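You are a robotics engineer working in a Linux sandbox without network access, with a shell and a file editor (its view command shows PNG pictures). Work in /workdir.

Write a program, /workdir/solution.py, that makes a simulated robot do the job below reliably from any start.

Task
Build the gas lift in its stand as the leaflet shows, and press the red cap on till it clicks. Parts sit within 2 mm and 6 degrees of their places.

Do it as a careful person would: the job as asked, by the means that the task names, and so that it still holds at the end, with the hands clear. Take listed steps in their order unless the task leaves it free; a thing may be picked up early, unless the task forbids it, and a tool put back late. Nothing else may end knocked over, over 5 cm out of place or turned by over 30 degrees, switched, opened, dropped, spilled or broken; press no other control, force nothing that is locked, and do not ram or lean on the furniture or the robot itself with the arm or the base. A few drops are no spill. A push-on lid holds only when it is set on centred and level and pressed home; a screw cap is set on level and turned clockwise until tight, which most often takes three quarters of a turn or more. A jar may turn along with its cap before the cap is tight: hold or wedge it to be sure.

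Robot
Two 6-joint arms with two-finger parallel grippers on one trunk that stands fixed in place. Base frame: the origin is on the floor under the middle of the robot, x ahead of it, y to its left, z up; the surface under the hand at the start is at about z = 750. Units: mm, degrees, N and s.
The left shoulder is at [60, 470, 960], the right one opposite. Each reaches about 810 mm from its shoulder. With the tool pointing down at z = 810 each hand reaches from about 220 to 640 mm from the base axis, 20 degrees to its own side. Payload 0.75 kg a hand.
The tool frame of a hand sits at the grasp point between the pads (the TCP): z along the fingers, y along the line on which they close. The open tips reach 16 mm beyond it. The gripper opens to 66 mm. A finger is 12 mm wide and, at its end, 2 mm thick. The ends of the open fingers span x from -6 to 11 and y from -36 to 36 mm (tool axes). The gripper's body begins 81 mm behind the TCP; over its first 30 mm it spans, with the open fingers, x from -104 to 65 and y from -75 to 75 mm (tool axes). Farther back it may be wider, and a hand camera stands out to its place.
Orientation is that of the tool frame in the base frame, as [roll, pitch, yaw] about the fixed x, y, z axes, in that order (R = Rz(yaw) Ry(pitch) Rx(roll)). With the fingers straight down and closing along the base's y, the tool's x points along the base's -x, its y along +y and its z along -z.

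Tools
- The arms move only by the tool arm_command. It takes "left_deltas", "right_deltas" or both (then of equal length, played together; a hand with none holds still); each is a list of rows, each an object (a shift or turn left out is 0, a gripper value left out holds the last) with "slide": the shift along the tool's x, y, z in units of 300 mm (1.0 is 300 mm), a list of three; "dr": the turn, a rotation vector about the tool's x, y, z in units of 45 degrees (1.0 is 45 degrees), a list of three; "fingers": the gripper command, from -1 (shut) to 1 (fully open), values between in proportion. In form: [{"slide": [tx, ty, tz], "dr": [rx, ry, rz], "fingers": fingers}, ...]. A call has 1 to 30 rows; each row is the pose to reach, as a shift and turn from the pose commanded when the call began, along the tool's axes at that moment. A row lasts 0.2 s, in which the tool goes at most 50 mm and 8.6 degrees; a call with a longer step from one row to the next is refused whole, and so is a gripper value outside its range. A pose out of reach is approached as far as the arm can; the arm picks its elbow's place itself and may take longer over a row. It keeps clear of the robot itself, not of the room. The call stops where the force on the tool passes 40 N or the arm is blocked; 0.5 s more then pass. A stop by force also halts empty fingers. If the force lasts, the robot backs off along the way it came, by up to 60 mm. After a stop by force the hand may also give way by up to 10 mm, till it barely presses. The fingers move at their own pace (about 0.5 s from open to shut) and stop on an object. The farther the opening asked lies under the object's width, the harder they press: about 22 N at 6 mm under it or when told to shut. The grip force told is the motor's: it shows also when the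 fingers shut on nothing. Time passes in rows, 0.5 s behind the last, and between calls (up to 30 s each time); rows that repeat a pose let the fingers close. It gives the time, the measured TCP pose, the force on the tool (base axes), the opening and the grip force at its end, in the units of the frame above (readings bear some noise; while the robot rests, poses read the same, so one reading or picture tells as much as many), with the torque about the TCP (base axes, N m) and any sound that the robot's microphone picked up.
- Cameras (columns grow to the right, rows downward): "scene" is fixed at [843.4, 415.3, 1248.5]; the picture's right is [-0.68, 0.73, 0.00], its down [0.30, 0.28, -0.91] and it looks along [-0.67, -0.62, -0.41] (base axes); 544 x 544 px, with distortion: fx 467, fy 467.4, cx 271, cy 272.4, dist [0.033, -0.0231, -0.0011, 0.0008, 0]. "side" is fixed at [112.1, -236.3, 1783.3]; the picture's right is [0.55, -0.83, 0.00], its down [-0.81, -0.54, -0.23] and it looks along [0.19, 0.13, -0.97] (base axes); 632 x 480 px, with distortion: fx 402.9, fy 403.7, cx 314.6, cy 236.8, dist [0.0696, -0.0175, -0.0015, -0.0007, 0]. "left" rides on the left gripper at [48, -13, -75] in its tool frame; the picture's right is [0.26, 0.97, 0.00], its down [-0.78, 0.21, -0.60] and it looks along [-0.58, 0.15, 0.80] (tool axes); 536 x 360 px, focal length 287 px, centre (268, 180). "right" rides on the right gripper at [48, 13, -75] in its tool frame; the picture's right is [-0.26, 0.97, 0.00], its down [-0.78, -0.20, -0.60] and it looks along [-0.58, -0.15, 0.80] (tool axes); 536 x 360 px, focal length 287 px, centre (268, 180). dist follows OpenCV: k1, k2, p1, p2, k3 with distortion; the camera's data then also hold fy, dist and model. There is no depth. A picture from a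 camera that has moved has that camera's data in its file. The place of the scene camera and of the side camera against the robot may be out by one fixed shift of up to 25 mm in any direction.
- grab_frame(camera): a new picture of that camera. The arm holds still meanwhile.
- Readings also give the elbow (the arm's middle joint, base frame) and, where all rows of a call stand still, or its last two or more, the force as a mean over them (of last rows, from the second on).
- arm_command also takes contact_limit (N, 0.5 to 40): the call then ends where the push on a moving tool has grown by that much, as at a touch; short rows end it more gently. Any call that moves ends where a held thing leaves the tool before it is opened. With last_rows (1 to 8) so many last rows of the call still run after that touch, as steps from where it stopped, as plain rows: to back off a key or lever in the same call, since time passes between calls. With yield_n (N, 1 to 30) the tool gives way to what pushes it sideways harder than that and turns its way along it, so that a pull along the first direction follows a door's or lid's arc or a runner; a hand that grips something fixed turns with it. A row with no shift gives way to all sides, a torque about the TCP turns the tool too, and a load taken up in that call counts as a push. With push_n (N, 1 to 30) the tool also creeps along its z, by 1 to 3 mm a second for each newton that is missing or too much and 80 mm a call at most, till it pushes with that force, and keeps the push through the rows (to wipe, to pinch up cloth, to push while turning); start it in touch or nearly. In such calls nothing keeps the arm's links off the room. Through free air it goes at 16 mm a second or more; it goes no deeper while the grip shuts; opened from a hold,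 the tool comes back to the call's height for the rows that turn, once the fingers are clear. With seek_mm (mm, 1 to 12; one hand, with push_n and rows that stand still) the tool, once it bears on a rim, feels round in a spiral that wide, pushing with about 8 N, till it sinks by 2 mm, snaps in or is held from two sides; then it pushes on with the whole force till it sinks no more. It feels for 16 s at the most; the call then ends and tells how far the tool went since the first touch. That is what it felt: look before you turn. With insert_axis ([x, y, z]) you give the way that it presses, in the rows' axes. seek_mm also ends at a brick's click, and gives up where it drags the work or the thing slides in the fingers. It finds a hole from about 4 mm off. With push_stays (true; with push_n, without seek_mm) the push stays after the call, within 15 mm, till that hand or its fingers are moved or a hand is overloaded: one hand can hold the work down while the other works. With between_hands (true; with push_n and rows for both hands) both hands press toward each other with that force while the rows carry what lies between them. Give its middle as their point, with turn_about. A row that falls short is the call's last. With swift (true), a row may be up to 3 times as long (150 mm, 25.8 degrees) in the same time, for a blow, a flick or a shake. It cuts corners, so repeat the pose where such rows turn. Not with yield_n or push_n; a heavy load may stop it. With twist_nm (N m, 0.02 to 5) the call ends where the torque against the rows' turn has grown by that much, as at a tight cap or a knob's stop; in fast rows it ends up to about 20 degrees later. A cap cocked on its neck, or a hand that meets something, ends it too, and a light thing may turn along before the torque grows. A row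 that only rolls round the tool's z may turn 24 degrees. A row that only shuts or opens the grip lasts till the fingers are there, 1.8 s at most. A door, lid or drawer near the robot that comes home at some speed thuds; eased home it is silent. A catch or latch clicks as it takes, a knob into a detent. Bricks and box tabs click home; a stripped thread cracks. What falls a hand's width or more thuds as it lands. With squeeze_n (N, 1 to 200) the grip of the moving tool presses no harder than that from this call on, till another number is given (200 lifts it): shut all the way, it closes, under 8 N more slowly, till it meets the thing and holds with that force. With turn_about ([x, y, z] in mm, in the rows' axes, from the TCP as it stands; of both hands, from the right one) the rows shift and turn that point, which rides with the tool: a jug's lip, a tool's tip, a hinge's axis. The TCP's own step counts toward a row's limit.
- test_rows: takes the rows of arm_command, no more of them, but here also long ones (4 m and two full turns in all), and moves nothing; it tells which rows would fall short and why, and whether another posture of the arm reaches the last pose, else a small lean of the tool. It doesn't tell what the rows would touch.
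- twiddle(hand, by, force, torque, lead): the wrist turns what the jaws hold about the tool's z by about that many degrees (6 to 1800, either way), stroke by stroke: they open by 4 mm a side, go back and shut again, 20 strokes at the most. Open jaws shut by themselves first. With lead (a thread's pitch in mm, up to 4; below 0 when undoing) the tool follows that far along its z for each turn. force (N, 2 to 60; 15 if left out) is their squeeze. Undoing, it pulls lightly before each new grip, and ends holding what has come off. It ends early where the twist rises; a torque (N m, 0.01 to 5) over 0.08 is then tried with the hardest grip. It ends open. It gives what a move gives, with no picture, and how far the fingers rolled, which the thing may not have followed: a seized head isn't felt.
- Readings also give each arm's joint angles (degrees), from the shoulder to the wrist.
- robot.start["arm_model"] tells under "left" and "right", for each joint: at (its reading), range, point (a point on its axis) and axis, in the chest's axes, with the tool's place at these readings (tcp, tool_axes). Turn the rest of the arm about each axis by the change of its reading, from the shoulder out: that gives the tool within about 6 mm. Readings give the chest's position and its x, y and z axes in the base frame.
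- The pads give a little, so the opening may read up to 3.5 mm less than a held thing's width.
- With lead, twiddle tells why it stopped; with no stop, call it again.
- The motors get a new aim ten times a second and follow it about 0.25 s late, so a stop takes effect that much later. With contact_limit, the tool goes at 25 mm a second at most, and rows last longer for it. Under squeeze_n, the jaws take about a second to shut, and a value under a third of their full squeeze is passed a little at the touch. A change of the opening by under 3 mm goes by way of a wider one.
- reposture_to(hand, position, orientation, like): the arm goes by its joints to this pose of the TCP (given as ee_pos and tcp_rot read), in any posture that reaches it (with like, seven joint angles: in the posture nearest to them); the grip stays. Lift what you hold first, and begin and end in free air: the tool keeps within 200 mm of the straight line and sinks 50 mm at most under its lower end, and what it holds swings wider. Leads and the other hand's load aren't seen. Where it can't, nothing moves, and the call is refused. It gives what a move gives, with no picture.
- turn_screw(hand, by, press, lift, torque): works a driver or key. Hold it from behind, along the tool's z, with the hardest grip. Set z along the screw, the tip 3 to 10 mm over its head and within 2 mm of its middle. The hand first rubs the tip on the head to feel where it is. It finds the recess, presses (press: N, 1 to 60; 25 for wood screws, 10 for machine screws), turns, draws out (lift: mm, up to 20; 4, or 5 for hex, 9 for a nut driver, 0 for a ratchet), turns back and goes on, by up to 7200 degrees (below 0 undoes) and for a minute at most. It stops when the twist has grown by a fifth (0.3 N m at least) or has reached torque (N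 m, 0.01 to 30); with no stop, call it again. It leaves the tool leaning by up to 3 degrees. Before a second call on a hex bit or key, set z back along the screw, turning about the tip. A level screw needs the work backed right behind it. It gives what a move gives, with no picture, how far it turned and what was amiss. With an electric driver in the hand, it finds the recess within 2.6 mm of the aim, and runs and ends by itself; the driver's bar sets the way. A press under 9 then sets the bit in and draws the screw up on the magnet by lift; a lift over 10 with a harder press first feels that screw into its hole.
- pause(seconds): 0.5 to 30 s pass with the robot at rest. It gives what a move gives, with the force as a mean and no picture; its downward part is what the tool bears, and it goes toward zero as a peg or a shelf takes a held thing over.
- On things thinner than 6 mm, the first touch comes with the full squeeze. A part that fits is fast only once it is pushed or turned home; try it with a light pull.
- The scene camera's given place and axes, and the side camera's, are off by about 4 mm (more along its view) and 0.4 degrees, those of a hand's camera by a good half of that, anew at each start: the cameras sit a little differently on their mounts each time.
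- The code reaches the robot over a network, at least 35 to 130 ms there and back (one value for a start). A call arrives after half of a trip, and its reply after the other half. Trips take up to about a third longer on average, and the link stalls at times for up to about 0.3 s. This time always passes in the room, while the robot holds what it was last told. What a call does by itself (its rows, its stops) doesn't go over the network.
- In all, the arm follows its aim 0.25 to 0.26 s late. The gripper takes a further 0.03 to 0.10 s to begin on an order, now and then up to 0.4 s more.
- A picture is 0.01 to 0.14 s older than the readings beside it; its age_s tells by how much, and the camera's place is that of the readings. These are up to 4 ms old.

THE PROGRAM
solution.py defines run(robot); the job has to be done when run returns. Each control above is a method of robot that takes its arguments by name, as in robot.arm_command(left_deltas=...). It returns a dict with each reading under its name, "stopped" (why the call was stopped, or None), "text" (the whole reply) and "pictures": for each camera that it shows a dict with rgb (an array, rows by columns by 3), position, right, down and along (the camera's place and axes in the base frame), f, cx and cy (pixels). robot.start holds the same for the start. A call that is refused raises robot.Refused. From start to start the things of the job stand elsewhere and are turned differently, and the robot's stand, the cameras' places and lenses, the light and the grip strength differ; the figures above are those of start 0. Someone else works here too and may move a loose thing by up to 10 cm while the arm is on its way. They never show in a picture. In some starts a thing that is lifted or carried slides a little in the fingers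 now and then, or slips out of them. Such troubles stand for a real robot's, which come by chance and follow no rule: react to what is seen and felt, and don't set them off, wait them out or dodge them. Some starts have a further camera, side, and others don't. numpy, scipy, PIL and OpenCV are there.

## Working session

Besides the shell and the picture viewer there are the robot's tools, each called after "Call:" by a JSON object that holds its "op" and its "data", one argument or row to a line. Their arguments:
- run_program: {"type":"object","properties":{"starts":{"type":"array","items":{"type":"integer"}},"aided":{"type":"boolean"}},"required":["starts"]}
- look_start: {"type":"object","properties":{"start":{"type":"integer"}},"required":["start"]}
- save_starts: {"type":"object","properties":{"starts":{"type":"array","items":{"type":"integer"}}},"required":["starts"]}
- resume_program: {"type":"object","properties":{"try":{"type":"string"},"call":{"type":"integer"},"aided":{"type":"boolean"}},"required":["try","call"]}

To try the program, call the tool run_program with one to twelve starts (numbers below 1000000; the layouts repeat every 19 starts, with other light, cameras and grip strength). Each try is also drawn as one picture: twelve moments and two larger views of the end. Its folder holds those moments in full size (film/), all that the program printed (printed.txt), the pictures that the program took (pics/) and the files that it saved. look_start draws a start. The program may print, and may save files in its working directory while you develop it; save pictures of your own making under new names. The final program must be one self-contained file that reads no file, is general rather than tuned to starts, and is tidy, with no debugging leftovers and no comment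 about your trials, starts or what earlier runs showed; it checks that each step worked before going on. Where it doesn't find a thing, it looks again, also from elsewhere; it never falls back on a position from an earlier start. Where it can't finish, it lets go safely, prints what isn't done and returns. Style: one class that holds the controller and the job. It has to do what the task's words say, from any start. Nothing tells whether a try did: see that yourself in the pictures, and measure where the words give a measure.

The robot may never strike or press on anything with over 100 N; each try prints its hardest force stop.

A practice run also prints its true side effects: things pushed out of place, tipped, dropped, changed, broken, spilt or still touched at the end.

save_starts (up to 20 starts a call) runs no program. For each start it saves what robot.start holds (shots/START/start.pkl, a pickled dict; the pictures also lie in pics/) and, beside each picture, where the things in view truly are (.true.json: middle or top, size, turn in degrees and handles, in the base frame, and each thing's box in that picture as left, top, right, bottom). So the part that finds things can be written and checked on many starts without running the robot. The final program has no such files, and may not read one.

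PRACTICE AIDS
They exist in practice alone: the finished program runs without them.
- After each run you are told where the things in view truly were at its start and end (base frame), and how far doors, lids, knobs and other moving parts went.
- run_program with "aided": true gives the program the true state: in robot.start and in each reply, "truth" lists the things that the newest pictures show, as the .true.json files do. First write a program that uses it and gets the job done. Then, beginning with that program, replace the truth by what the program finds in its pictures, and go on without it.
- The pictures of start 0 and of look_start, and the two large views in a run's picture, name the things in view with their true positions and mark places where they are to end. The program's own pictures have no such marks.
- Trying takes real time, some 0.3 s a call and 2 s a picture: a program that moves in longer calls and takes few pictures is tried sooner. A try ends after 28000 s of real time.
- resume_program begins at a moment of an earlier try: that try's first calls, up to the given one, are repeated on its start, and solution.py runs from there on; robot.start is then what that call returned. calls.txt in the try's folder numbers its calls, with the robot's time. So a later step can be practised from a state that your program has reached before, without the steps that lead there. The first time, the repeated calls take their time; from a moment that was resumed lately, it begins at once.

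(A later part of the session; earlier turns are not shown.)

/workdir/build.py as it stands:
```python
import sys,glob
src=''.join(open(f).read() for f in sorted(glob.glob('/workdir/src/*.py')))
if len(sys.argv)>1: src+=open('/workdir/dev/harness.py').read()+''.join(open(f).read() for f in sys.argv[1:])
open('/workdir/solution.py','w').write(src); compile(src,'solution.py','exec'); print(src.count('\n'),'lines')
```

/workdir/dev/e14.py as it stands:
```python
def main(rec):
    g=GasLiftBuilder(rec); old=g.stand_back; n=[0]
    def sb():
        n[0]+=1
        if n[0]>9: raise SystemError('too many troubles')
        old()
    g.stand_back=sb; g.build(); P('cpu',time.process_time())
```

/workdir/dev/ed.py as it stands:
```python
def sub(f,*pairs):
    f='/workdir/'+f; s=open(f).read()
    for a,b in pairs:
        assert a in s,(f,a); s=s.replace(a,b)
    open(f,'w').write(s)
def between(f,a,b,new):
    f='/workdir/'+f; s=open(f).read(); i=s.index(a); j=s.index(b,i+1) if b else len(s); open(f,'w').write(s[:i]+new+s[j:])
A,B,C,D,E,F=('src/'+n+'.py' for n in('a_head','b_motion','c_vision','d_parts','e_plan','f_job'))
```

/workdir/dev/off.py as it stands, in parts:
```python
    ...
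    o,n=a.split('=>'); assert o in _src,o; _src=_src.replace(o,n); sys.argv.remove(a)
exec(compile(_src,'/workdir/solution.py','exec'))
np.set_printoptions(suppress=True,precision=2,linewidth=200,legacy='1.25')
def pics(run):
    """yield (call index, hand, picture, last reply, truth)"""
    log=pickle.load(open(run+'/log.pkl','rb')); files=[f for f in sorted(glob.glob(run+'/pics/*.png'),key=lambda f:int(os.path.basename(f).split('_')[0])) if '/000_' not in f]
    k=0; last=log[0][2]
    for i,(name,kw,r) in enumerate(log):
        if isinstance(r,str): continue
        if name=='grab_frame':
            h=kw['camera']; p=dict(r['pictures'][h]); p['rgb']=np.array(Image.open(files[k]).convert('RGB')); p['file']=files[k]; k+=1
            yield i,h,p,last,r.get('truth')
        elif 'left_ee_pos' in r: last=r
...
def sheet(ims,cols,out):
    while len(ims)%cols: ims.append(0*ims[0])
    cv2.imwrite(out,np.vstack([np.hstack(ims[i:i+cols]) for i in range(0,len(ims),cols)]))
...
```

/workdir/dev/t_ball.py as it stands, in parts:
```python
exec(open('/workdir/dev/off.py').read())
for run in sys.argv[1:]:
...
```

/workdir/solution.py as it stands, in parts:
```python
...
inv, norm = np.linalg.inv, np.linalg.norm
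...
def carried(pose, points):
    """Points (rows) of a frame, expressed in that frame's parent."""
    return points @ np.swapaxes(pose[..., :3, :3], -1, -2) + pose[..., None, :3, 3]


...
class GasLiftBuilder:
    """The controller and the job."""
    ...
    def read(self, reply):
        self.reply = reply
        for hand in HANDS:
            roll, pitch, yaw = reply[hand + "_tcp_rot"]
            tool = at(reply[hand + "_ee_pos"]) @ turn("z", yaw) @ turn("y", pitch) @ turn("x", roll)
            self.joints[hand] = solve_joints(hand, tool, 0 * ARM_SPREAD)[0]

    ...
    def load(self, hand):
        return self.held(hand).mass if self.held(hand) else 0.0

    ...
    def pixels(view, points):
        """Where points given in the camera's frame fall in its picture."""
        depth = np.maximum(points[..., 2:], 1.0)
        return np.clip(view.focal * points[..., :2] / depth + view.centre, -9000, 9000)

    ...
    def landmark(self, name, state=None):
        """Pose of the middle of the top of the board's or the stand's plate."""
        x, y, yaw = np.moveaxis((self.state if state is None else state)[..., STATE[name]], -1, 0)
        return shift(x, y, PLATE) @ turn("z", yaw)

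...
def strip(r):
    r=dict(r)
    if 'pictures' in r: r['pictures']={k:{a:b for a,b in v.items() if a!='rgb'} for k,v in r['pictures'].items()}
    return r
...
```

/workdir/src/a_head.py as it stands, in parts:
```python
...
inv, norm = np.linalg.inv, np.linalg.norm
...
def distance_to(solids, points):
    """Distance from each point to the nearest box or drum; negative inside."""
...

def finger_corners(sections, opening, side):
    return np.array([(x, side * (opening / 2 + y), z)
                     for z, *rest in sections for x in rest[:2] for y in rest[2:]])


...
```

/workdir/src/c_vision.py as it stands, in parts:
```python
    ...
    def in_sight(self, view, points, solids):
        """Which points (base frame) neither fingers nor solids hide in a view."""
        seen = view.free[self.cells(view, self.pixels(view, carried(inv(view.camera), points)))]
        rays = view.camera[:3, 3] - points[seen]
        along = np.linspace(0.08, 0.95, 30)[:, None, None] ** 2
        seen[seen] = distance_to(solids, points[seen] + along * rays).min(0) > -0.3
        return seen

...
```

Call:
{"op": "run_program", "data": {
  "starts": [13,2],
  "aided": true
}}

```text
start 13: the program ran to its end; ended at 656 s after 359 calls; force stops 0; side effects: none; picture: runs/015_start13/film.png
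truly, at the start (base frame, mm): gas lift stand middle [363.0, -4.0, 771.0], turned 174.0 degrees; gas cylinder middle [376.0, -137.0, 851.0], turned -89.0 degrees; rubber buffer middle [251.0, -17.0, 758.0], turned 134.0 degrees; bearing washer middle [292.0, -193.0, 771.0], turned -89.0 degrees; ball cage middle [293.0, -258.0, 772.0], turned -89.0 degrees; bearing washer middle [294.0, -323.0, 771.0], turned -89.0 degrees; outer tube middle [393.0, -192.0, 825.0], turned 178.0 degrees; retaining cap middle [408.0, -259.0, 771.0], turned -7.0 degrees; gas lift parts board middle [337.0, -228.0, 766.0], turned -89.0 degrees; screw middle [536.0, 174.0, 821.0], turned -90.0 degrees; gas lift leaflet middle [670.0, -60.0, 963.0], turned -90.0 degrees; flat screwdriver middle [718.0, -292.0, 764.0], turned 6.0 degrees; tension knob middle [664.0, -489.0, 846.0], turned to 720.0 degrees (shut 0.0, open 2160.0); chair seat middle [728.0, -18.0, 790.0], turned -90.0 degrees; rocking housing middle [719.0, -485.0, 809.0], turned to -0.0 degrees (shut 0.0, open 12.0)
truly, at the end (base frame, mm): gas lift stand middle [363.0, -4.0, 771.0], turned 174.0 degrees; gas cylinder middle [363.0, -4.0, 855.0], turned -100.0 degrees; rubber buffer middle [363.0, -4.0, 884.0], turned 16.0 degrees; bearing washer middle [363.0, -4.0, 917.0], turned -31.0 degrees; ball cage middle [363.0, -4.0, 921.0], turned -37.0 degrees; bearing washer middle [363.0, -4.0, 924.0], turned -179.0 degrees; outer tube middle [363.0, -3.0, 867.0], turned 167.0 degrees; retaining cap middle [363.0, -4.0, 941.0], turned -97.0 degrees; gas lift column middle [746.0, -484.0, 1078.0], slid to 100.0 (shut 0.0, open 100.0); tension knob middle [664.0, -489.0, 846.0], turned to 720.0 degrees (shut 0.0, open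 2160.0); cross-head screwdriver middle [566.0, 350.0, 764.0], turned -95.0 degrees
truly, parts that move: tension knob turns from 0 (shut) to 2160 (open) degrees: 720 at the start, 720 to 720 on the way, 720 at the end; rocking housing turns from 0 (shut) to 12 (open) degrees: -0 at the start, -0 to -0 on the way, -0 at the end; gas lift column slides from 0 (shut) to 100 (open) mm: 100 at the start, 100 to 100 on the way, 100 at the end
Trouble: there is nothing under the red cap.
The gas lift is built and its cap is on.

start 2: the program ran to its end; ended at 1033 s after 539 calls; force stops 0; side effects: gl cap is still touched; picture: runs/015_start2/film.png
truly, at the start (base frame, mm): gas lift stand middle [298.0, 247.0, 771.0], turned 36.0 degrees; gas cylinder middle [384.0, 74.0, 851.0], turned -95.0 degrees; rubber buffer middle [367.0, -41.0, 770.0], turned 46.0 degrees; bearing washer middle [295.0, 27.0, 771.0], turned -95.0 degrees; ball cage middle [289.0, -38.0, 772.0], turned -95.0 degrees; bearing washer middle [283.0, -103.0, 771.0], turned -95.0 degrees; outer tube middle [383.0, -130.0, 825.0], turned -104.0 degrees; retaining cap middle [379.0, -220.0, 759.0], turned -147.0 degrees; gas lift parts board middle [337.0, -12.0, 766.0], turned -95.0 degrees; screw middle [536.0, 374.0, 821.0], turned -90.0 degrees; gas lift leaflet middle [670.0, 140.0, 963.0], turned -90.0 degrees; screw middle [663.0, 367.0, 821.0], turned -90.0 degrees; flat screwdriver middle [718.0, -92.0, 764.0], turned 6.0 degrees; chair seat middle [728.0, 182.0, 790.0], turned -90.0 degrees; tension knob middle [664.0, -289.0, 846.0], turned to 720.0 degrees (shut 0.0, open 2160.0)
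truly, at the end (base frame, mm): gas lift stand middle [298.0, 247.0, 771.0], turned 36.0 degrees; gas cylinder middle [298.0, 247.0, 855.0], turned -84.0 degrees; rubber buffer middle [297.0, 247.0, 884.0], turned -12.0 degrees; bearing washer middle [297.0, 247.0, 917.0], turned -53.0 degrees; ball cage middle [297.0, 247.0, 921.0], turned -129.0 degrees; bearing washer middle [298.0, 247.0, 924.0], turned -139.0 degrees; outer tube middle [299.0, 247.0, 867.0], turned 4.0 degrees; retaining cap middle [346.0, 16.0, 775.0], turned 85.0 degrees; gas lift parts board middle [335.0, -10.0, 766.0], turned -96.0 degrees; gas lift leaflet middle [670.0, 140.0, 963.0], turned -90.0 degrees; screw middle [536.0, 374.0, 821.0], turned -90.0 degrees; chair seat middle [728.0, 182.0, 790.0], turned -90.0 degrees; tension knob middle [664.0, -289.0, 846.0], turned to 720.0 degrees (shut 0.0, open 2160.0); screw middle [663.0, 367.0, 821.0], turned -90.0 degrees
truly, parts that move: tension knob turns from 0 (shut) to 2160 (open) degrees: 720 at the start, 720 to 720 on the way, 720 at the end; gas lift column slides from 0 (shut) to 100 (open) mm: 100 at the start, 100 to 100 on the way, 100 at the end; rocking housing turns from 0 (shut) to 12 (open) degrees: -0 at the start, -0 to -0 on the way, -0 at the end; height lever turns from 0 (shut) to 10 (open) degrees: -0 at the start, -0 to -0 on the way, -0 at the end
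Trouble: the stand isn't where it was.
Trouble: the stand isn't where it was.
Trouble: the right arm can't reach far enough.
Trouble: the outer tube slipped out of the fingers.
Trouble: the stand isn't where it was.
Trouble: the right arm can't reach far enough.
Trouble: the right arm can't reach far enough.
Trouble: the right arm can't reach far enough.
Trouble: there is nothing under the red cap.
Traceback (most recent call last):
  File "solution.py", line 1404, in run
    try: main(rec)
         ~~~~^^^^^
  File "solution.py", line 1452, in main
    g.stand_back=sb; g.build(); P('cpu',time.process_time())
                     ~~~~~~~^^
  File "solution.py", line 1359, in build
    self.stand_back()
    ~~~~~~~~~~~~~~~^^
  File "solution.py", line 1450, in sb
    if n[0]>9: raise SystemError('too many troubles')
               ^^^^^^^^^^^^^^^^^^^^^^^^^^^^^^^^^^^^^^
SystemError: too many troubles
```

```bash
cd /workdir && for s in 13 2; do echo "--- $s"; grep -v -e 'p19 search' -e 'confirm.* $' runs/015_start$s/out.txt | cut -c1-150 | head -100; done
```

```text
--- 13
#55 p22 search cap [407 -271 771]/0 [0.58 0.32 0.58]
#55 p22 === gas cylinder right pitch -10  q[44 24 96 10 54 -67]
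#63 p24 sink 6..0 -> None F[3.9 3.2 3.2 2.7 4.6] lag[-0.1 1 0]
#66 p25 cg [0.66 0.66] w27.0 [20.9 0.1 102.5][-9.6 -0.1] m[9.4 -136.3 135.3]/0 t[13 -136 135]/0 bs
#69 p26 cg [0.67 0.67] w27.0 [20.5 0.1 103][-9.4 -0.1] m[-0.8 1.4 144.1]/0 t[-1 0 145]/0 s
#71 p27 cg [0.66 0.66] w27.0 [20.5 0.1 102.9][-9.4 -0.1] m[1 0 127.3]/0 t[1 -1 129]/0 s
#83 p27 sink 34..-12 -> -1.5 F[0.9 0.6 0.6 0.5 0.4 4.6] lag[0.6 0.3 2.8]
#90 p29 seated True [0.56 0.81 -0.7 -1.11 0.35 1.49 1.56] m[0 0 93.5]/0 t[1 0 93]/0
#90 p29 === rubber buffer right pitch 10  q[67 49 71 3 67 20]
#98 p31 sink 6..0 -> None F[3.4 3.3 2.1 2.1 2.5 3.2] lag[-0.4 -0.8 -0.4]
#101 p32 cg [0.7 0.7] w24.8 [0.3 0.2 19.2][11.2 0.2] m[-113.7 -12.5 42.7]/1 t[-112 -15 43]/0 s?b
#104 p33 cg [0.73 0.73] w24.8 [0.2 0.2 19.2][11.4 0] m[-0.1 0.3 217.5]/0 t[0 -1 217]/2 bs
#106 p34 cg [0.72 0.72] w24.8 [0.1 0.2 19.5][11.4 0.1] m[0.3 0.6 197.2]/0 t[0 0 196]/2 bs
#129 p34 sink 77..-12 -> 0.7 F[3.9 3.8 4.3 3.1 2.9 7.3] lag[2.3 0.2 4.9]
#136 p36 seated True [0.71 1.12 0.69 -1.36 0.69 0.85 1.24] m[0 0 122]/0 t[1 0 122]/0
#136 p36 === lower washer right pitch 10  q[57 24 117 -14 41 -59]
#138 p37 confirm 0.67 m[-75.9 -188.1 9]/0 t[-71 -189 9]/0 b rip 1.0
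#140 p38 confirm 0.70 m[-75.9 -187.8 9.1]/0 t[-71 -189 9]/0 b rip 0.3
#143 p38 sink 6..0 -> None F[7.3 2.9 3.3 3.3 3.4 2.5] lag[-0.5 -0.5 -1.9]
#146 p39 cg [0.7 0.69] w24.6 [2.9 0 10.2][10.2 0] m[-76 -188.3 59.3]/0 t[-71 -190 59]/1 b
#148 p40 cg [0.73 0.72] w24.6 [2.2 -0.2 11.3][9.6 -0.1] m[-1.1 0.3 203]/0 t[1 -1 205]/1 bs
#150 p41 cg [0.68 0.67] w24.6 [2.1 -0.2 11.6][9.5 -0.3] m[0.4 0.4 187.6]/0 t[2 0 190]/2 bs
#160 p41 sink 37..8 -> None F[2.2 -0.1 2.1 3.5 3.2 3.9] lag[1 0.2 3.2]
#167 p43 seated True [0.66 -0.09 0.72 -0.06 0.29 0.52 0.43] m[0 0 155]/0 t[1 0 155]/0
#167 p43 === ball cage right pitch 10  q[51 17 130 -18 33 -69]
#169 p44 confirm 0.59 m[-76.9 -253.6 10.5]/0 t[-70 -254 10]/0 b rip 18.2
#171 p45 confirm 0.60 m[-76.8 -253.5 10.5]/0 t[-70 -254 10]/0 b rip 18.6
#174 p45 sink 6..0 -> None F[3.9 3 3 3 3.4 2.3] lag[-0.9 -0.9 -3]
#177 p46 cg [0.62 0.39] w24.2 [3 -0.3 9.3][10.6 0.1] m[-77.4 -253 62.7]/1 t[-70 -254 62]/2 b
#179 p47 cg [0.55 0.4] w24.2 [2.9 0 9.7][14.3 0.3] m[0.8 0.3 210.5]/4 t[1 0 212]/2 bs
#181 p48 cg [0.56 0.33] w24.2 [2.7 -0.2 9.9][16.6 0.3] m[-0.8 0.5 191.4]/2 t[0 0 193]/5 bs
#190 p48 sink 35..8 -> None F[3.8 3.2 3.6 3.1 3.6 3.3] lag[1.5 0.8 3.8]
#198 p50 seated True [0.55 0.26 -0.14 0.3 0.19 2.87 4.12] m[0 0 158.5]/0 t[1 0 159]/0
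#198 p50 === upper washer right pitch 10  q[32 17 130 2 41 8]
#201 p51 confirm 0.63 m[-76.6 -318.5 8.9]/0 t[-69 -320 9]/0 b rip 1.2
#203 p52 confirm 0.66 m[-76.5 -318.6 8.9]/0 t[-69 -320 9]/0 b rip 1.8
#207 p52 sink 6..0 -> None F[3.1 2.2 3.4 3.4 3.5 3.4] lag[0.3 -1 -0.1]
#210 p53 cg [0.69 0.63] w24.4 [2.2 -0.4 12.4][12.4 0.4] m[-75.1 -319.6 59.1]/2 t[-68 -321 60]/3 b
#213 p54 cg [0.7 0.7] w24.4 [2.6 -0.1 11.9][13 0.3] m[-0.8 0.1 206.3]/1 t[0 1 208]/3 bs
#215 p55 cg [0.68 0.37] w24.4 [2.6 0 11.8][12.7 0.1] m[0.4 0.6 190.5]/0 t[1 1 192]/4 bs
#222 p55 sink 30..8 -> None F[3 1.5 3 3.5 3.2 3.1] lag[1.4 -1.1 -1.5]
#230 p57 seated True [0.67 -0.06 0.39 0.42 0.76 0.67 0.64] m[0 0 162]/0 t[1 0 163]/0
#230 p57 === outer tube right pitch -20  q[35 14 112 20 38 -53]
#238 p59 sink 6..0 -> None F[4.2 1.8 3.5 3.5 3.1 4.7] lag[0.3 0.3 0.4]
#241 p60 cg [0.7 0.7] w48.0 [37.4 0.7 107][-18.8 -0.3] m[23.2 -191.9 110.4]/1 t[27 -190 110]/1 bs
#243 p61 cg [0.72 0.72] w48.0 [37.2 0.4 107.3][-18.8 -0.2] m[0.9 0.2 263.1]/1 t[1 0 263]/0 
#246 p62 cg [0.72 0.72] w48.0 [37.1 0.3 107.4][-18.7 -0.2] m[0.2 0.3 252.9]/0 t[0 0 253]/1 
#287 p62 sink 149..-12 -> -1.3 F[1.4 1.9 1.1 0.7 2.6 6.1] lag[1.8 1.7 6.8]
#294 p64 seated True [0.6 0.62 0.52 -1.88 0.3 0.4 0.26] m[0 0 105]/0 t[1 1 105]/0
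#294 p64 === red cap right pitch -10  q[34 24 116 -10 30 41]
#302 p66 sink 6..0 -> None F[3.6 2.8 3.7 3.7 3.2 3.4] lag[0.3 -0.6 -0.6]
#305 p67 cg [0.04 0.34] w20.5 [-10.8 -1.8 23.7][27.8 0.4] m[48.9 -262.3 56.3]/38 t[44 -258 59]/0 b
#307 p68 cg [0.44 0.46] w20.5 [-10.7 -2.2 23.7][27.5 0.2] m[-0.5 1.2 216.4]/1 t[-3 7 226]/38 s?b
#309 p69 cg [0.45 0.6] w20.5 [-12.2 -2.6 28.6][34.6 0.1] m[-1.1 1.2 190]/7 t[-2 6 205]/38 s?b
#320 p69 sink 23..-12 -> None F[3.3 3.6 3.6 3.2 4.5 6.4] lag[1.2 0.7 4.9]
#320 p69 lower TROUBLE there is nothing under the red cap [0.45 0.6]
#324 p70 cg [0.06 0.47] w20.5 [-3.3 -1.7 36.9][20.7 0.6] m[-4.2 -467.7 353.8]/29 t[0 -466 369]/2 
#326 p71 cg [0.5 0.49] w20.4 [-3.2 -1.2 35.8][21.7 0.6] m[1.4 1.4 216.4]/1 t[4 -1 234]/31 bs
#328 p72 cg [0.54 0.55] w20.4 [-3.2 -1.2 35.4][22.1 0.4] m[0.3 1.2 194.8]/0 t[3 -2 212]/32 bs
#338 p72 sink 23..-12 -> -10.1 F[3 3.8 3.6 3.9 4.3 8.9] lag[1.8 1.8 1.9]
#339 4 lag [2.1 2.7 5.6] F [5 5 11] w 20.4 []
#340 8 lag [2.4 3.9 9.2] F [5 5 14] w 20.4 []
#341 12 lag [2.8 4.4 13] F [5 5 16] w 20.4 []
#342 16 lag [3.3 5.2 16.7] F [4 4 16] w 20.4 []
#343 20 lag [3.7 5.8 20.1] F [3 3 16] w 20.0 []
#344 24 lag [4.4 6.7 22.9] F [3 3 20] w 19.6 []
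#345 28 lag [5.2 7.5 26.6] F [1 1 21] w 19.5 []
#346 32 lag [5.8 8.3 29.6] F [4 4 24] w 19.4 []
#347 36 lag [5.8 8.7 32.5] F [3 3 24] w 19.4 []
#348 40 lag [6.1 9.1 34.6] F [2 1 26] w 19.4 []
#349 p73 cg [0.37 0.68] w19.4 [4.3 -0.4 17.9][9.2 0.5] m[7.6 8.1 179.3]/16 t[7 8 182]/16 bs
#356 p75 seated True [0.77 -0.37 -0.54 2.32 0.29 2.48 2.37] m[0 0 177.5]/0 t[0 0 179]/0
cpu 89.454352995
--- 2
#57 p22 search cap [372 -229 760]/0 [0.74 0.45 0.74]
#57 p22 === gas cylinder left pitch -0  q[-53 40 67 6 75 13]
#66 p24 sink 6..0 -> None F[2.9 3.1 2.4 2.4 3.4 3.3] lag[0.1 -1 0.4]
#69 p25 cg [0.51 0.51] w27.1 [3.4 0.7 103.8][0.3 -0.4] m[80.4 -174.9 134]/1 t[84 -173 133]/1 b
#71 p26 cg [0.66 0.66] w27.1 [3.6 0.6 103.8][0.3 -0.4] m[-1.3 -1 142.7]/0 t[-1 -1 143]/1 bs
#73 p27 cg [0.67 0.67] w27.1 [3.5 0.7 103.6][0.4 -0.4] m[0.2 1 126.5]/0 t[0 1 127]/1 bs
#85 p27 sink 34..-12 -> -0.1 F[1.2 1.2 0.7 0.6 0.4 11.9] lag[-0.1 -1.2 4.3]
#92 p29 seated True [0.66 -0.43 0.73 -0.89 0.31 2.34 1.97] m[0 0 93.5]/0 t[-1 0 93]/0
#92 p29 === rubber buffer left pitch 20  q[-57 52 65 -9 49 -138]
#99 p31 sink 6..0 -> None F[11.9 2.6 2.5 2.5 2.7 3.3] lag[0.8 -0.9 2.2]
#102 p32 cg [0.73 0.74] w24.4 [-0.9 -0.1 18.6][21.6 -0.8] m[60.6 -288.6 55.2]/2 t[66 -287 53]/1 b
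#104 p33 cg [0.72 0.69] w24.1 [-1.2 -0.2 19.7][20.9 -0.5] m[0.2 -1.5 214.5]/1 t[1 -2 212]/2 bs
#106 p34 cg [0.32 0.39] w24.1 [-11.1 0.7 27.5][35.1 -0.6] m[4 3.6 186.2]/14 t[1 0 195]/1 bs
#119 p34 sink 77..-12 -> 31.9 F[3.3 3.1 2.8 2 3.8 8] lag[0.9 -1 1.3]
#121 p35 cg [0.46 0.69] w24.1 [-0.8 0.1 19.8][19.7 -1.7] m[-2.4 -1.9 175.8]/16 t[-2 -2 174]/15 bs
#124 p36 cg [0.28 0.26] w24.1 [-0.3 0 19.6][18 -1.3] m[0 0.5 172.9]/2 t[1 1 171]/1 bs
#127 p36 sink 48..-12 -> 42.4 F[8 11.3 2.6 2.6 3.7 9.3] lag[0 -2.1 2.6]
#129 p37 cg [0.7 0.67] w24.1 [-1.2 0.2 19.8][20.8 -1.6] m[1.9 1.2 174.7]/3 t[3 1 173]/2 bs
#144 p37 sink 50..-12 -> 1.8 F[2.8 4 2.8 3.1 3.9 10.1] lag[-0.1 -0.2 2.1]
#151 p39 seated True [0.72 -1.93 -0.14 -0.81 1.16 2.7 1.43] m[0 0 122]/0 t[-1 0 122]/0
#151 p39 === lower washer left pitch 10  q[-65 52 62 9 78 15]
#153 p40 confirm 0.70 m[-8.1 -219.9 8.9]/0 t[-4 -220 9]/0 b rip 0.7
#155 p41 confirm 0.68 m[-8 -219.8 8.8]/0 t[-4 -220 9]/0 b rip 1.0
#158 p41 sink 6..0 -> None F[10.1 2.1 2.7 2.7 2.6 2.8] lag[0.9 0 1.5]
#161 p42 cg [0.71 0.71] w24.1 [2.5 0.1 12.9][10.6 0] m[-8.7 -219.5 56.1]/0 t[-4 -220 56]/3 b
#163 p43 cg [0.74 0.74] w24.1 [2.4 0.2 13][12.1 -0.2] m[0.3 -1.1 207.9]/2 t[1 -1 209]/3 bs
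#165 p44 cg [0.72 0.71] w24.1 [2.5 0.1 12.9][12.6 -0.4] m[0.5 0.3 190.1]/0 t[1 0 191]/4 b?s
#165 p44 lower TROUBLE the stand isn't where it was [0.72 0.71]
#185 p53 cg [0.65 0.26] w24.1 [2.7 0.1 13.1][13.4 -0.8] m[66.9 215.6 379.5]/26 t[65 218 379]/22 
#188 p54 cg [0.74 0.74] w24.1 [2.7 0 12.6][13.4 -0.9] m[1.3 -0.1 209]/0 t[2 3 209]/5 b?s
#188 p54 lower TROUBLE the stand isn't where it was [0.74 0.74]
#208 p63 cg [0.66 0.66] w24.1 [2.6 0.2 13.4][13.7 -1.1] m[67.8 215.9 379]/27 t[65 219 379]/22 
#211 p64 cg [0.74 0.6] w24.1 [2.6 0.1 12.7][13.7 -1.2] m[1.8 0.7 209.4]/0 t[1 4 210]/5 b?s
#213 p65 cg [0.72 0.61] w24.1 [2.5 0.1 12.9][13.8 -1.4] m[1.2 0.6 190.7]/0 t[1 4 191]/5 b?s
#218 p65 sink 37..8 -> 29.3 F[3.6 2.3 2.3 3 2.6 10.7] lag[-0.7 -0.8 3.2]
#220 p66 cg [0.7 0.64] w24.1 [2.5 0.1 13][14.1 -1.5] m[-2.5 3.1 196.1]/0 t[-2 3 197]/5 s
#230 p66 sink 37..8 -> None F[2.8 3.1 3.2 2.5 3 4] lag[-0.4 -0.6 0.8]
#237 p68 seated True [0.67 -1.04 0.07 0.4 0.24 0.61 0.71] m[0 0 155]/0 t[-1 0 155]/0
#237 p68 === ball cage left pitch 10  q[-63 54 58 -5 68 -99]
#240 p69 confirm 0.59 m[-13.7 -285.4 10.5]/0 t[-9 -285 10]/0 b rip 9.9
#242 p70 confirm 0.61 m[-13.8 -285.5 10.6]/0 t[-9 -285 10]/0 b rip 10.4
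#247 p70 sink 6..0 -> None F[2.7 3.2 2 2 2.5 2.9] lag[-0.3 -0.4 0.4]
#250 p71 cg [0.64 0.59] w24.1 [2.2 0.1 13.3][10.1 -0.1] m[-16 -284.4 56.3]/1 t[-11 -284 56]/1 b
#252 p72 cg [0.6 0.36] w24.1 [2.5 0 12.5][10.4 0.2] m[0 -0.3 211.1]/0 t[0 0 211]/0 bs
#254 p73 cg [0.57 0.33] w24.1 [2.5 0 12.4][10.2 0.4] m[0.7 -0.2 192.9]/0 t[1 -1 192]/1 bs
#262 p73 sink 35..8 -> None F[3.1 3.5 3.3 3.1 2.7 2.7] lag[0 0 -0.5]
#270 p75 seated True [0.62 0.26 0.31 -0.17 1.23 4.92 2.05] m[0 0 158.5]/0 t[0 0 159]/0
#270 p75 === upper washer left pitch 20  q[-67 55 59 -7 51 -144]
#272 p76 confirm 0.71 m[-20.7 -348.1 8.9]/0 t[-16 -349 9]/0 b rip 0.3
#274 p77 confirm 0.75 m[-20.6 -348 8.8]/0 t[-16 -349 9]/0 b rip 0.3
#278 p77 sink 6..0 -> None F[2.6 1.9 2.9 2.9 2.4 2.9] lag[0 -0.3 0.2]
#281 p78 cg [0.77 0.77] w24.8 [3.2 0.3 12.5][19.9 -0.5] m[-21.8 -347.7 54.1]/1 t[-17 -348 55]/3 b
#283 p79 cg [0.7 0.55] w24.1 [3.5 0.1 11.2][20 -0.6] m[-0.5 -1.3 209.7]/0 t[-1 -2 210]/4 bs
#285 p80 cg [0.71 0.66] w24.1 [3.5 0.2 11.4][20.2 -0.7] m[0 -0.5 191.1]/0 t[0 -1 191]/4 bs
#292 p80 sink 30..8 -> None F[3.4 2.6 3.3 2.6 3.6 2.3] lag[-1.1 0 -1.3]
#299 p82 seated True [0.65 -0.74 1.27 0.99 1.1 0.78 0.17] m[0 0 162]/0 t[0 0 163]/0
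#299 p82 === outer tube right pitch -0 relay q[48 27 87 -1 61 -3]
#307 p84 sink 6..0 -> None F[2.3 2.3 2.6 2.6 2.9 3.1] lag[0.4 0.2 0.7]
#310 p85 cg [0.35 0.52] w49.5 [-37.5 1.6 106.9][18.9 -0.9] m[87.9 -361.8 110.2]/18 t[81 -377 107]/0 
#310 p85 rest [211 -8 750]/0
#314 p86 cg [0.02 0.72] w47.9 [44.5 0.7 98.6][-26.4 -0.5] m[-75.7 -263 109.1]/42 t[-72 -266 108]/41 b
#317 p87 cg [0.1 0.62] w47.9 [95.6 0.5 29.7][-80.2 -0.3] m[-71.4 -262.7 95.8]/52 t[-65 -264 97]/53 b?s
#320 p88 cg [-0.01 0.55] w47.9 [60.8 -1 -59.4][-136.4 0.4] m[-85.5 -272 120.6]/63 t[-69 -267 106]/44 s
#320 p88 lower TROUBLE the right arm can't reach far enough [-0.01 0.55]
#326 p89 cg [0.52 0.5] w47.9 [61.7 -0.5 -58.6][-133.4 0.6] m[39.6 -715.6 403.2]/127 t[42 -716 374]/99 
#326 p89 rest [488 -272 775]/90
#328 p90 cg [0.12 0.05] w47.9 [62.6 0.6 -57.7][-131.3 -0.4] m[163.3 -456.6 38.8]/88 t[167 -450 18]/84 bs
#331 p91 cg [0.12 0.4] w47.9 [46.9 0.7 -41.1][-140 -0.4] m[153.3 -434.8 20.1]/99 t[167 -449 12]/90 bs
#337 p91 sink 16..-12 -> 7.0 F[4.2 4.2 4.7 4.8 6.2 11.9] lag[-0.7 2.2 5]
#340 p91 === outer tube right pitch -60 relay q[49 48 76 -30 67 -55]
#347 p93 sink 6..0 -> None F[11.9 3.4 2 2 2.5 2.6] lag[0.1 1.2 0.2]
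#350 p94 cg [0.29 0.54] w47.9 [80.2 0.8 87.2][-51.8 0.7] m[161.2 -470.4 158.6]/80 t[171 -471 181]/90 b
#350 p94 rest [228 171 750]/0
#353 p95 cg [0.44 0.58] w47.9 [98 0.4 68][-56.2 -0.1] m[-58.2 -88.2 72.4]/5 t[-57 -90 75]/7 ?s
#355 p96 cg [0.57 0.55] w47.9 [99.3 -0.8 66.8][-57.9 0.7] m[-69.9 -70.2 57.2]/2 t[-69 -73 60]/3 ?s
#360 p96 sink 8..-12 -> -2.6 F[-0.7 -0.7 0.2 0.3 1.6 3.5] lag[0.1 0.5 2.7]
#363 p96 === outer tube left pitch -0  q[-62 11 117 6 54 19]
#371 p98 sink 6..0 -> None F[3.5 3 2.9 2.9 2.9 2.8] lag[0 0.5 -0.2]
#374 p99 cg [0.41 0.57] w49.5 [-33.8 1.2 108.9][16.6 -0.4] m[-69.1 -89.1 99]/16 t[-71 -72 99]/0 bs
  #375 STOPPED stopped in row 8 (left hand): the held thing left the tool; the commanded pose is now the measured one
#375 p99 travel TROUBLE the outer tube slipped out of the fingers [0.41 0.57]
#404 p111 search tube [227 171 813]/0 [0.57 0.69 0.31]
#404 p111 === outer tube left pitch -0  q[-62 11 117 6 54 21]
#412 p113 sink 6..0 -> None F[2.8 3 2.3 2.3 2.5 2.6] lag[0.2 0.1 -1]
#415 p114 cg [0.39 0.5] w48.8 [-35.7 -1 107.8][17.5 0.6] m[-71.8 -89.3 99.7]/17 t[-71 -71 100]/1 bs
#417 p115 cg [0.45 0.68] w47.9 [-4.3 0.1 116.9][3.9 -0.1] m[9.4 13 269]/13 t[10 13 270]/13 b?s
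#417 p115 lower TROUBLE the stand isn't where it was [0.45 0.68]
#437 p124 cg [0.69 0.69] w47.9 [-4.2 0 116.8][3.8 0] m[79.1 210.8 331.8]/16 t[76 214 331]/16 
#440 p125 cg [0.7 0.7] w47.9 [-3 0.2 121.3][3.2 -0.1] m[0.1 3.4 264.3]/1 t[0 5 264]/1 s?b
#442 p126 cg [0.72 0.72] w47.9 [-2.9 0.2 121.3][3.1 -0.1] m[1.1 0.8 252.2]/0 t[1 2 252]/0 s?b
#483 p126 sink 149..-12 -> -0.7 F[-0.5 0.2 0.4 1.3 3.3 10.5] lag[1 -1.7 3.4]
#491 p128 seated True [0.56 0.43 -1.08 -0.7 0.42 1.2 1.02] m[0 0 105]/0 t[1 0 105]/0
#491 p128 === red cap right pitch -0 relay q[39 29 109 0 38 0]
#500 p130 sink 6..0 -> None F[2.7 2.8 3.4 3.4 2.8 4.2] lag[0.1 -0.6 -0.5]
#503 p131 cg [0.7 0.37] w20.8 [2.7 -0.2 20.7][-0.9 0.3] m[75.1 -471.6 47.2]/1 t[81 -469 46]/0 b
#503 p131 rest [344 4 762]/0
#505 p132 cg [0.32 0.48] w20.8 [-8.6 -0.4 25][30.6 0.4] m[47.3 -230.6 31.2]/32 t[47 -234 36]/1 b
#505 p132 lower TROUBLE the right arm can't reach far enough [0.32 0.48]
#510 p133 cg [0.42 0.59] w20.8 [2.1 -0.4 21.9][-0.7 0.4] m[57 -717.8 372.5]/6 t[66 -717 371]/6 
#510 p133 rest [344 4 762]/0
```

```bash
cd /workdir && python dev/show.py runs/015_start2 33 34 36 44 54 85 99 131 132 115 && cp my/a.png my/b.png && Z=120 python dev/show.py runs/015_start13 66 67 74 75 && python -c "
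import cv2,numpy as np
a=cv2.imread('my/a.png'); cv2.imwrite('my/a.png',np.vstack([cv2.imread('my/b.png'),cv2.resize(a,(1500,375))]))"
```

```text
(no output)
```

View /workdir/my/a.png

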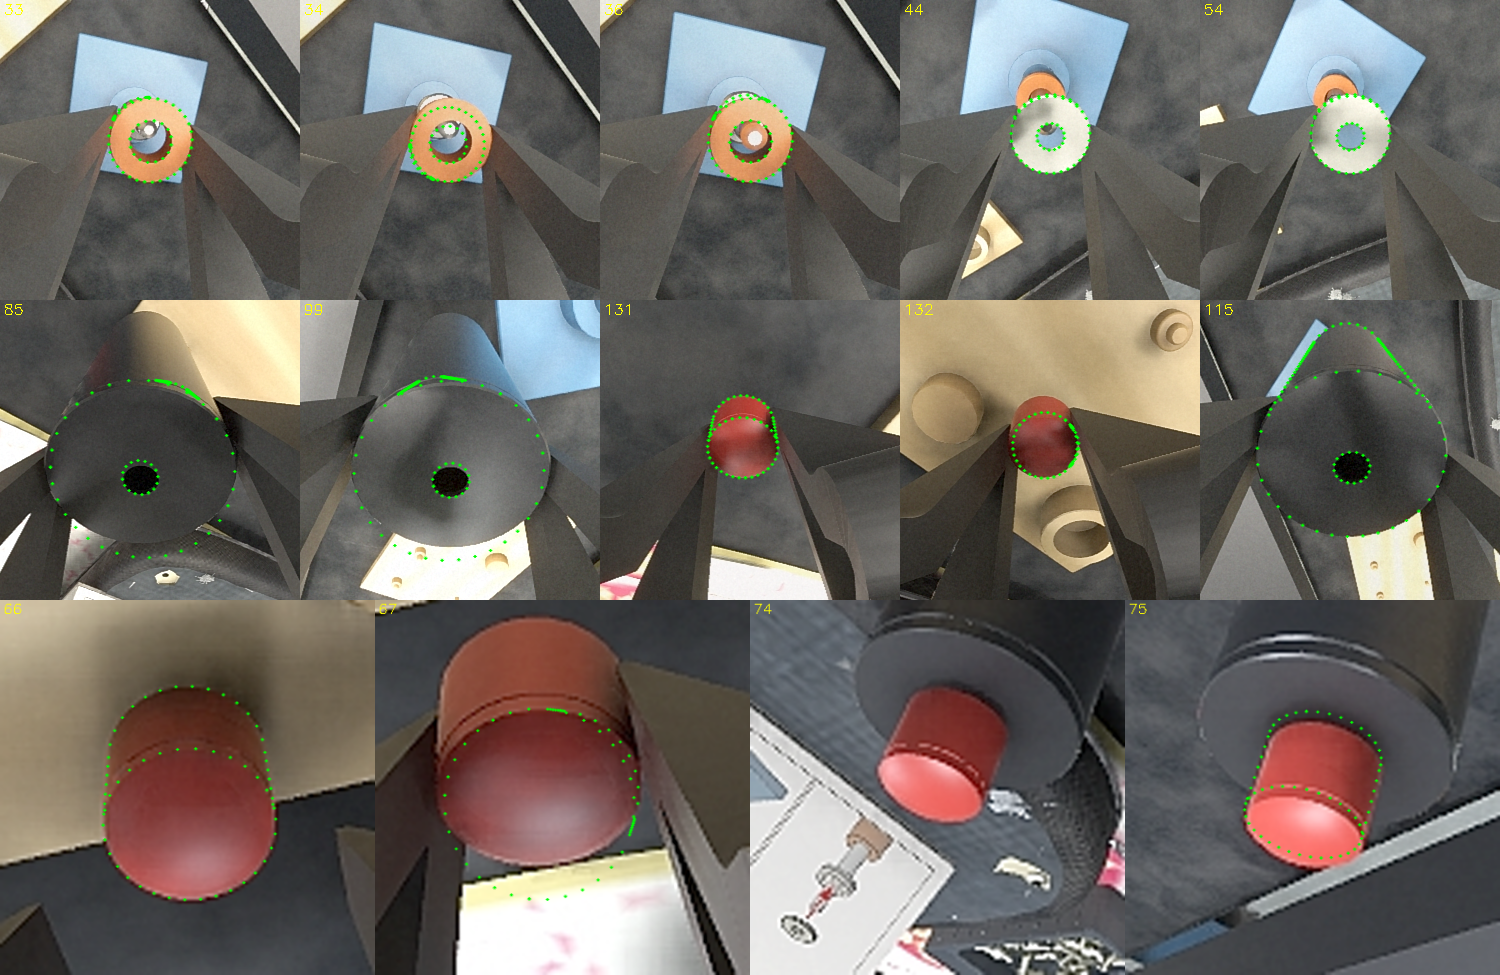

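```bash
cd /workdir && ls runs/015_start2 && cat >> dev/spy.py <<'E'
import copy
_look=GasLiftBuilder.look
def look(g,hand):
    s={k:copy.deepcopy(v) for k,v in vars(g).items() if k in('state','parts','found','mounted','joints','faded_at','bench','command','wanted','lean','trim')}; s['covariance']=g.covariance.copy(); s['reply']=strip(g.reply)
    with open('snaps.pkl','ab') as f: pickle.dump(s,f)
    return _look(g,hand)
GasLiftBuilder.look=look
E
cat > dev/replay.py <<'E'
import sys,os,pickle,glob,numpy as np
from PIL import Image
run=os.path.abspath(sys.argv[1]); L=pickle.load(open(run+'/log.pkl','rb')); files=[f for f in sorted(glob.glob(run+'/pics/*.png'),key=lambda f:int(os.path.basename(f).split('_')[0])) if '/000_' not in f]
class R:
    class Refused(Exception): pass
    start=L[0][2]; i=0; k=0
    def __getattr__(s,name):
        def call(**kw):
            R.i+=1; n,_,r=L[R.i]; assert n==name,(R.i,n,name)
            if isinstance(r,str): raise R.Refused(r)
            if n=='grab_frame': r['pictures'][kw['camera']]['rgb']=np.array(Image.open(files[R.k]).convert('RGB')); R.k+=1
            return r
        return call
os.makedirs(run+'/re',exist_ok=True); os.chdir(run+'/re'); ns={}; exec(open('/workdir/solution.py').read(),ns); ns['run'](R()); os.replace('snaps.pkl','../snaps.pkl'); print(R.i,len(L))
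E
cat >> dev/off.py <<'E'

def snaps(run,want=None):
    """yield (pic index, builder as it was before the look, hand, truth)"""
    f=open(run+'/snaps.pkl','rb')
    for k,(i,h,p,r,t) in enumerate(pics(run)):
        s=pickle.load(f)
        if want is None or k in want:
            g=GasLiftBuilder(SimpleNamespace(start=r,grab_frame=lambda camera,p=p,h=h:{'pictures':{h:p}}))
            for new,old in zip(g.parts,s.pop('parts')): new.carrier,new.local,new.fitted=old.carrier,old.local,old.fitted
            vars(g).update(s); yield k,g,h,t
def V(a,n=1): return '['+' '.join('%g'%(x+0) for x in np.round(np.ravel(a).astype(float),n))+']'
E
python build.py dev/spy.py dev/e14.py; (OMP_NUM_THREADS=1 python dev/replay.py runs/015_start2 | tail -1) & OMP_NUM_THREADS=1 python dev/replay.py runs/015_start13 | tail -1; wait
cat > dev/t_doubt.py <<'E'
exec(open('/workdir/dev/off.py').read())
ims=[]; n=0
for run in sys.argv[1:]:
  for k,g,h,t in snaps(run):
    old=g.update_filter; bad=[]
    def uf(s,*a,**kw):
        global n
        r=old(s,*a,**kw); n+=1
        bad[:]=[b for b in bad if b.name!=s[0].name]
        if not r: bad.append(s[0])
        return r
    g.update_filter=uf; v=g.look(h)
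    for s in bad:
        if s.name not in v.doubts: continue
        m=(np.abs(s.misfit)<1.3)&(s.clear>0.5); print(run[5:],k,s.name,' '.join('%d:%d/%d'%(d,m[s.sides==d].sum(),(s.sides==d).sum()) for d in range(-1,5) if (s.sides==d).any()))
        im=(255*(np.clip(v.rgb,0,255)/255)**0.75).astype('u1')[...,::-1].copy()
        for p,ok in zip(g.pixels(v,carried(inv(v.camera)@g.landmark(s.name),s.points)),m): cv2.circle(im,tuple(p.round().astype(int).tolist()),1,(0,255,0) if ok else (0,0,255),-1)
        cv2.putText(im,str(k),(3,18),0,0.7,(0,255,255),2); ims.append(cv2.resize(im[:300],None,fx=.75,fy=.75,interpolation=cv2.INTER_AREA))
print(len(ims),'of',n)
if ims: sheet(ims[:12],4,'my/a.png')
E
python dev/t_doubt.py runs/015_start2 runs/015_start13
```

```text
calls.txt
film
film.png
log.pkl
marks.pkl
out.txt
pics
printed.txt
solution.py
1459 lines
359 360
539 540
015_start2 18 stand 0:36/39 1:0/12 3:0/11 4:31/31
015_start2 44 stand -1:15/41 0:30/32 1:21/21 2:14/14 3:23/23 4:1/17
015_start2 54 stand -1:9/33 0:31/31 1:17/28 2:21/21 3:25/25 4:1/15
015_start2 64 stand -1:11/33 0:31/33 1:17/25 2:22/22 3:26/26 4:1/15
015_start2 65 stand -1:17/41 0:30/31 1:18/22 2:21/21 3:25/25 4:0/14
015_start2 67 stand -1:35/48 0:19/40 1:0/31 2:17/18 4:0/12
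015_start2 68 stand -1:45/48 0:3/8 3:19/19 4:1/20
015_start2 74 stand -1:48/72 0:20/25 1:0/13 3:18/18 4:0/18
015_start2 82 stand -1:59/96 0:2/11 1:1/1 3:9/10 4:0/28
015_start2 87 stand 0:20/23 1:0/5 3:0/13 4:0/22
015_start2 95 stand -1:4/7 0:23/34 1:4/7 2:0/17
015_start2 96 stand 0:17/21 2:0/12
015_start2 108 stand 0:22/23 1:29/31 3:7/7 4:0/31
015_start2 115 stand 0:1/9 1:7/31 2:27/27 4:0/2
015_start2 125 board 1:4/9 2:0/12 3:45/45
015_start2 126 board 1:3/8 2:0/13 3:46/48
015_start2 127 stand 0:18/23 1:25/25 3:29/29 4:0/15
015_start2 128 board 1:66/66 2:1/31 3:3/11 4:35/39
015_start13 22 stand 0:31/33 4:0/8
015_start13 23 stand 0:60/60 1:24/24 2:29/29 3:20/20 4:2/26
015_start13 24 stand 0:21/48 1:6/6 2:15/29 3:15/15 4:0/8
015_start13 30 board 1:0/1 2:0/30 3:0/3
015_start13 31 board 2:0/29 3:0/3
015_start13 32 board 1:0/3 2:1/31 3:5/5
015_start13 58 stand -1:56/79 0:10/13 1:26/27 2:11/13 3:16/16 4:0/25
015_start13 59 stand -1:54/82 0:15/16 1:16/22 2:1/12 3:1/11 4:0/23
015_start13 68 board 1:46/46 2:0/18
015_start13 69 board 1:42/42 2:0/17
28 of 279
```

View /workdir/my/a.png

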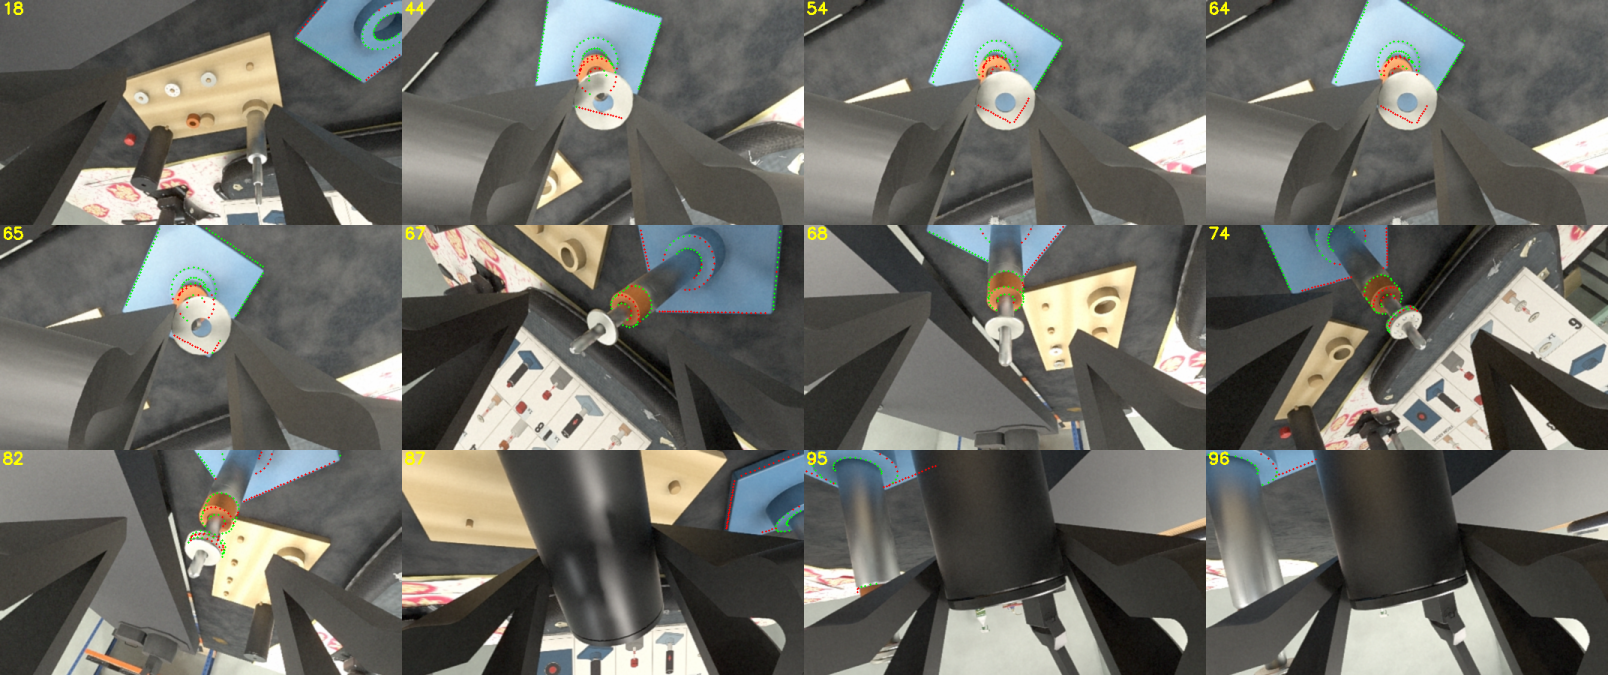

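```bash
cd /workdir && python - <<'E'
exec(open('dev/ed.py').read())
sub(A,('def finger_corners(','''def hidden_by(solids, eye, points):
    """Whether the line from the eye to each point runs through a box or drum, not just along its skin."""
    hidden = np.zeros(len(points), bool)
    for solid in solids:
        start, half = carried(solid.inverse, eye[None]), solid.half - 0.4
        ray = carried(solid.inverse, points) - start + 1e-9
        middle, leeway = -start / ray, half[[0, -2, -1]] / np.abs(ray)
        if len(half) == 2:
            length = norm(ray[:, :2], axis=1, keepdims=True)
            middle[:, :2] = -ray[:, :2] @ start[:, :2].T / length ** 2
            inside = half[0] ** 2 - ((start + middle * ray)[:, :2] ** 2).sum(1, keepdims=True)
            leeway[:, :2] = np.sqrt(np.maximum(inside, 0)) / length
        hidden |= (middle - leeway).max(1, initial=0) < (middle + leeway).min(1, initial=0.99)
    return hidden


def finger_corners('''))
sub(C,('''        rays = view.camera[:3, 3] - points[seen]
        along = np.linspace(0.08, 0.95, 30)[:, None, None] ** 2
        seen[seen] = distance_to(solids, points[seen] + along * rays).min(0) > -0.3
''','''        seen[seen] = ~hidden_by(solids, view.camera[:3, 3], points[seen])
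'''))
sub('dev/t_doubt.py',("'%d:%d/%d'%(d,m[s.sides==d].sum(),(s.sides==d).sum())","'%d:%d/%d(%.1f)'%(d,m[s.sides==d].sum(),(s.sides==d).sum(),np.median(s.misfit[s.sides==d]))"))
E
python dev/t_doubt.py runs/015_start2 runs/015_start13
```

```text
015_start2 18 stand 0:36/39(0.1) 1:0/12(1.8) 3:0/11(-1.5) 4:31/31(0.3)
015_start2 67 stand -1:35/48(0.4) 0:19/40(1.2) 1:0/31(2.0) 2:17/18(-0.2) 4:0/12(1.7)
015_start2 68 stand -1:45/48(0.3) 0:4/9(0.0) 3:19/19(0.2) 4:1/20(2.3)
015_start2 74 stand -1:48/72(0.5) 0:20/25(0.3) 1:0/13(1.4) 3:18/18(-0.2) 4:0/17(2.1)
015_start2 82 stand -1:59/96(0.3) 0:2/11(2.0) 1:1/1(0.3) 3:9/10(0.3) 4:0/28(2.1)
015_start2 87 stand 0:20/23(0.0) 1:0/5(2.4) 3:0/13(-3.7) 4:0/22(-2.9)
015_start2 95 stand -1:4/7(-0.3) 0:23/34(0.4) 1:4/7(0.3) 2:0/17(3.3)
015_start2 96 stand 0:17/21(0.1) 2:0/12(3.9)
015_start2 108 stand 0:22/23(-0.0) 1:29/31(0.5) 3:7/7(-0.2) 4:0/31(-1.5)
015_start2 115 stand 0:1/9(2.0) 1:7/31(-1.7) 2:27/27(-0.0) 4:0/1(-1.8)
015_start2 125 board 2:0/12(1.6) 3:45/45(-0.0)
015_start2 126 board 1:2/2(0.1) 2:0/13(1.8) 3:46/48(-0.0)
015_start2 127 stand 0:14/18(0.0) 1:25/25(0.7) 3:29/29(0.5) 4:0/15(3.2)
015_start2 128 board 1:66/66(0.0) 2:1/31(1.5) 3:2/2(0.0) 4:35/39(-0.1)
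015_start13 23 stand 0:60/60(-0.1) 1:24/24(0.0) 2:29/29(0.7) 3:20/20(0.4) 4:2/25(-1.5)
015_start13 24 stand 0:17/22(0.2) 1:6/6(-0.0) 2:15/22(1.2) 3:15/15(0.8) 4:0/8(-2.2)
015_start13 30 board 1:0/1(-4.3) 2:0/30(-3.0) 3:0/3(2.1)
015_start13 31 board 2:0/29(-2.7) 3:0/3(3.0)
015_start13 32 board 1:0/3(-1.8) 2:1/31(-2.9) 3:5/5(0.7)
015_start13 58 stand -1:57/79(0.1) 0:10/13(0.2) 1:25/25(0.2) 2:11/13(1.0) 3:16/16(1.0) 4:0/24(-2.1)
015_start13 59 stand -1:54/82(-0.1) 0:15/16(0.2) 1:15/15(0.1) 2:1/12(1.5) 3:0/11(1.6) 4:0/22(-2.8)
015_start13 68 board 1:46/46(0.0) 2:0/18(2.0)
015_start13 69 board 1:42/42(0.0) 2:0/17(2.1)
23 of 279
```

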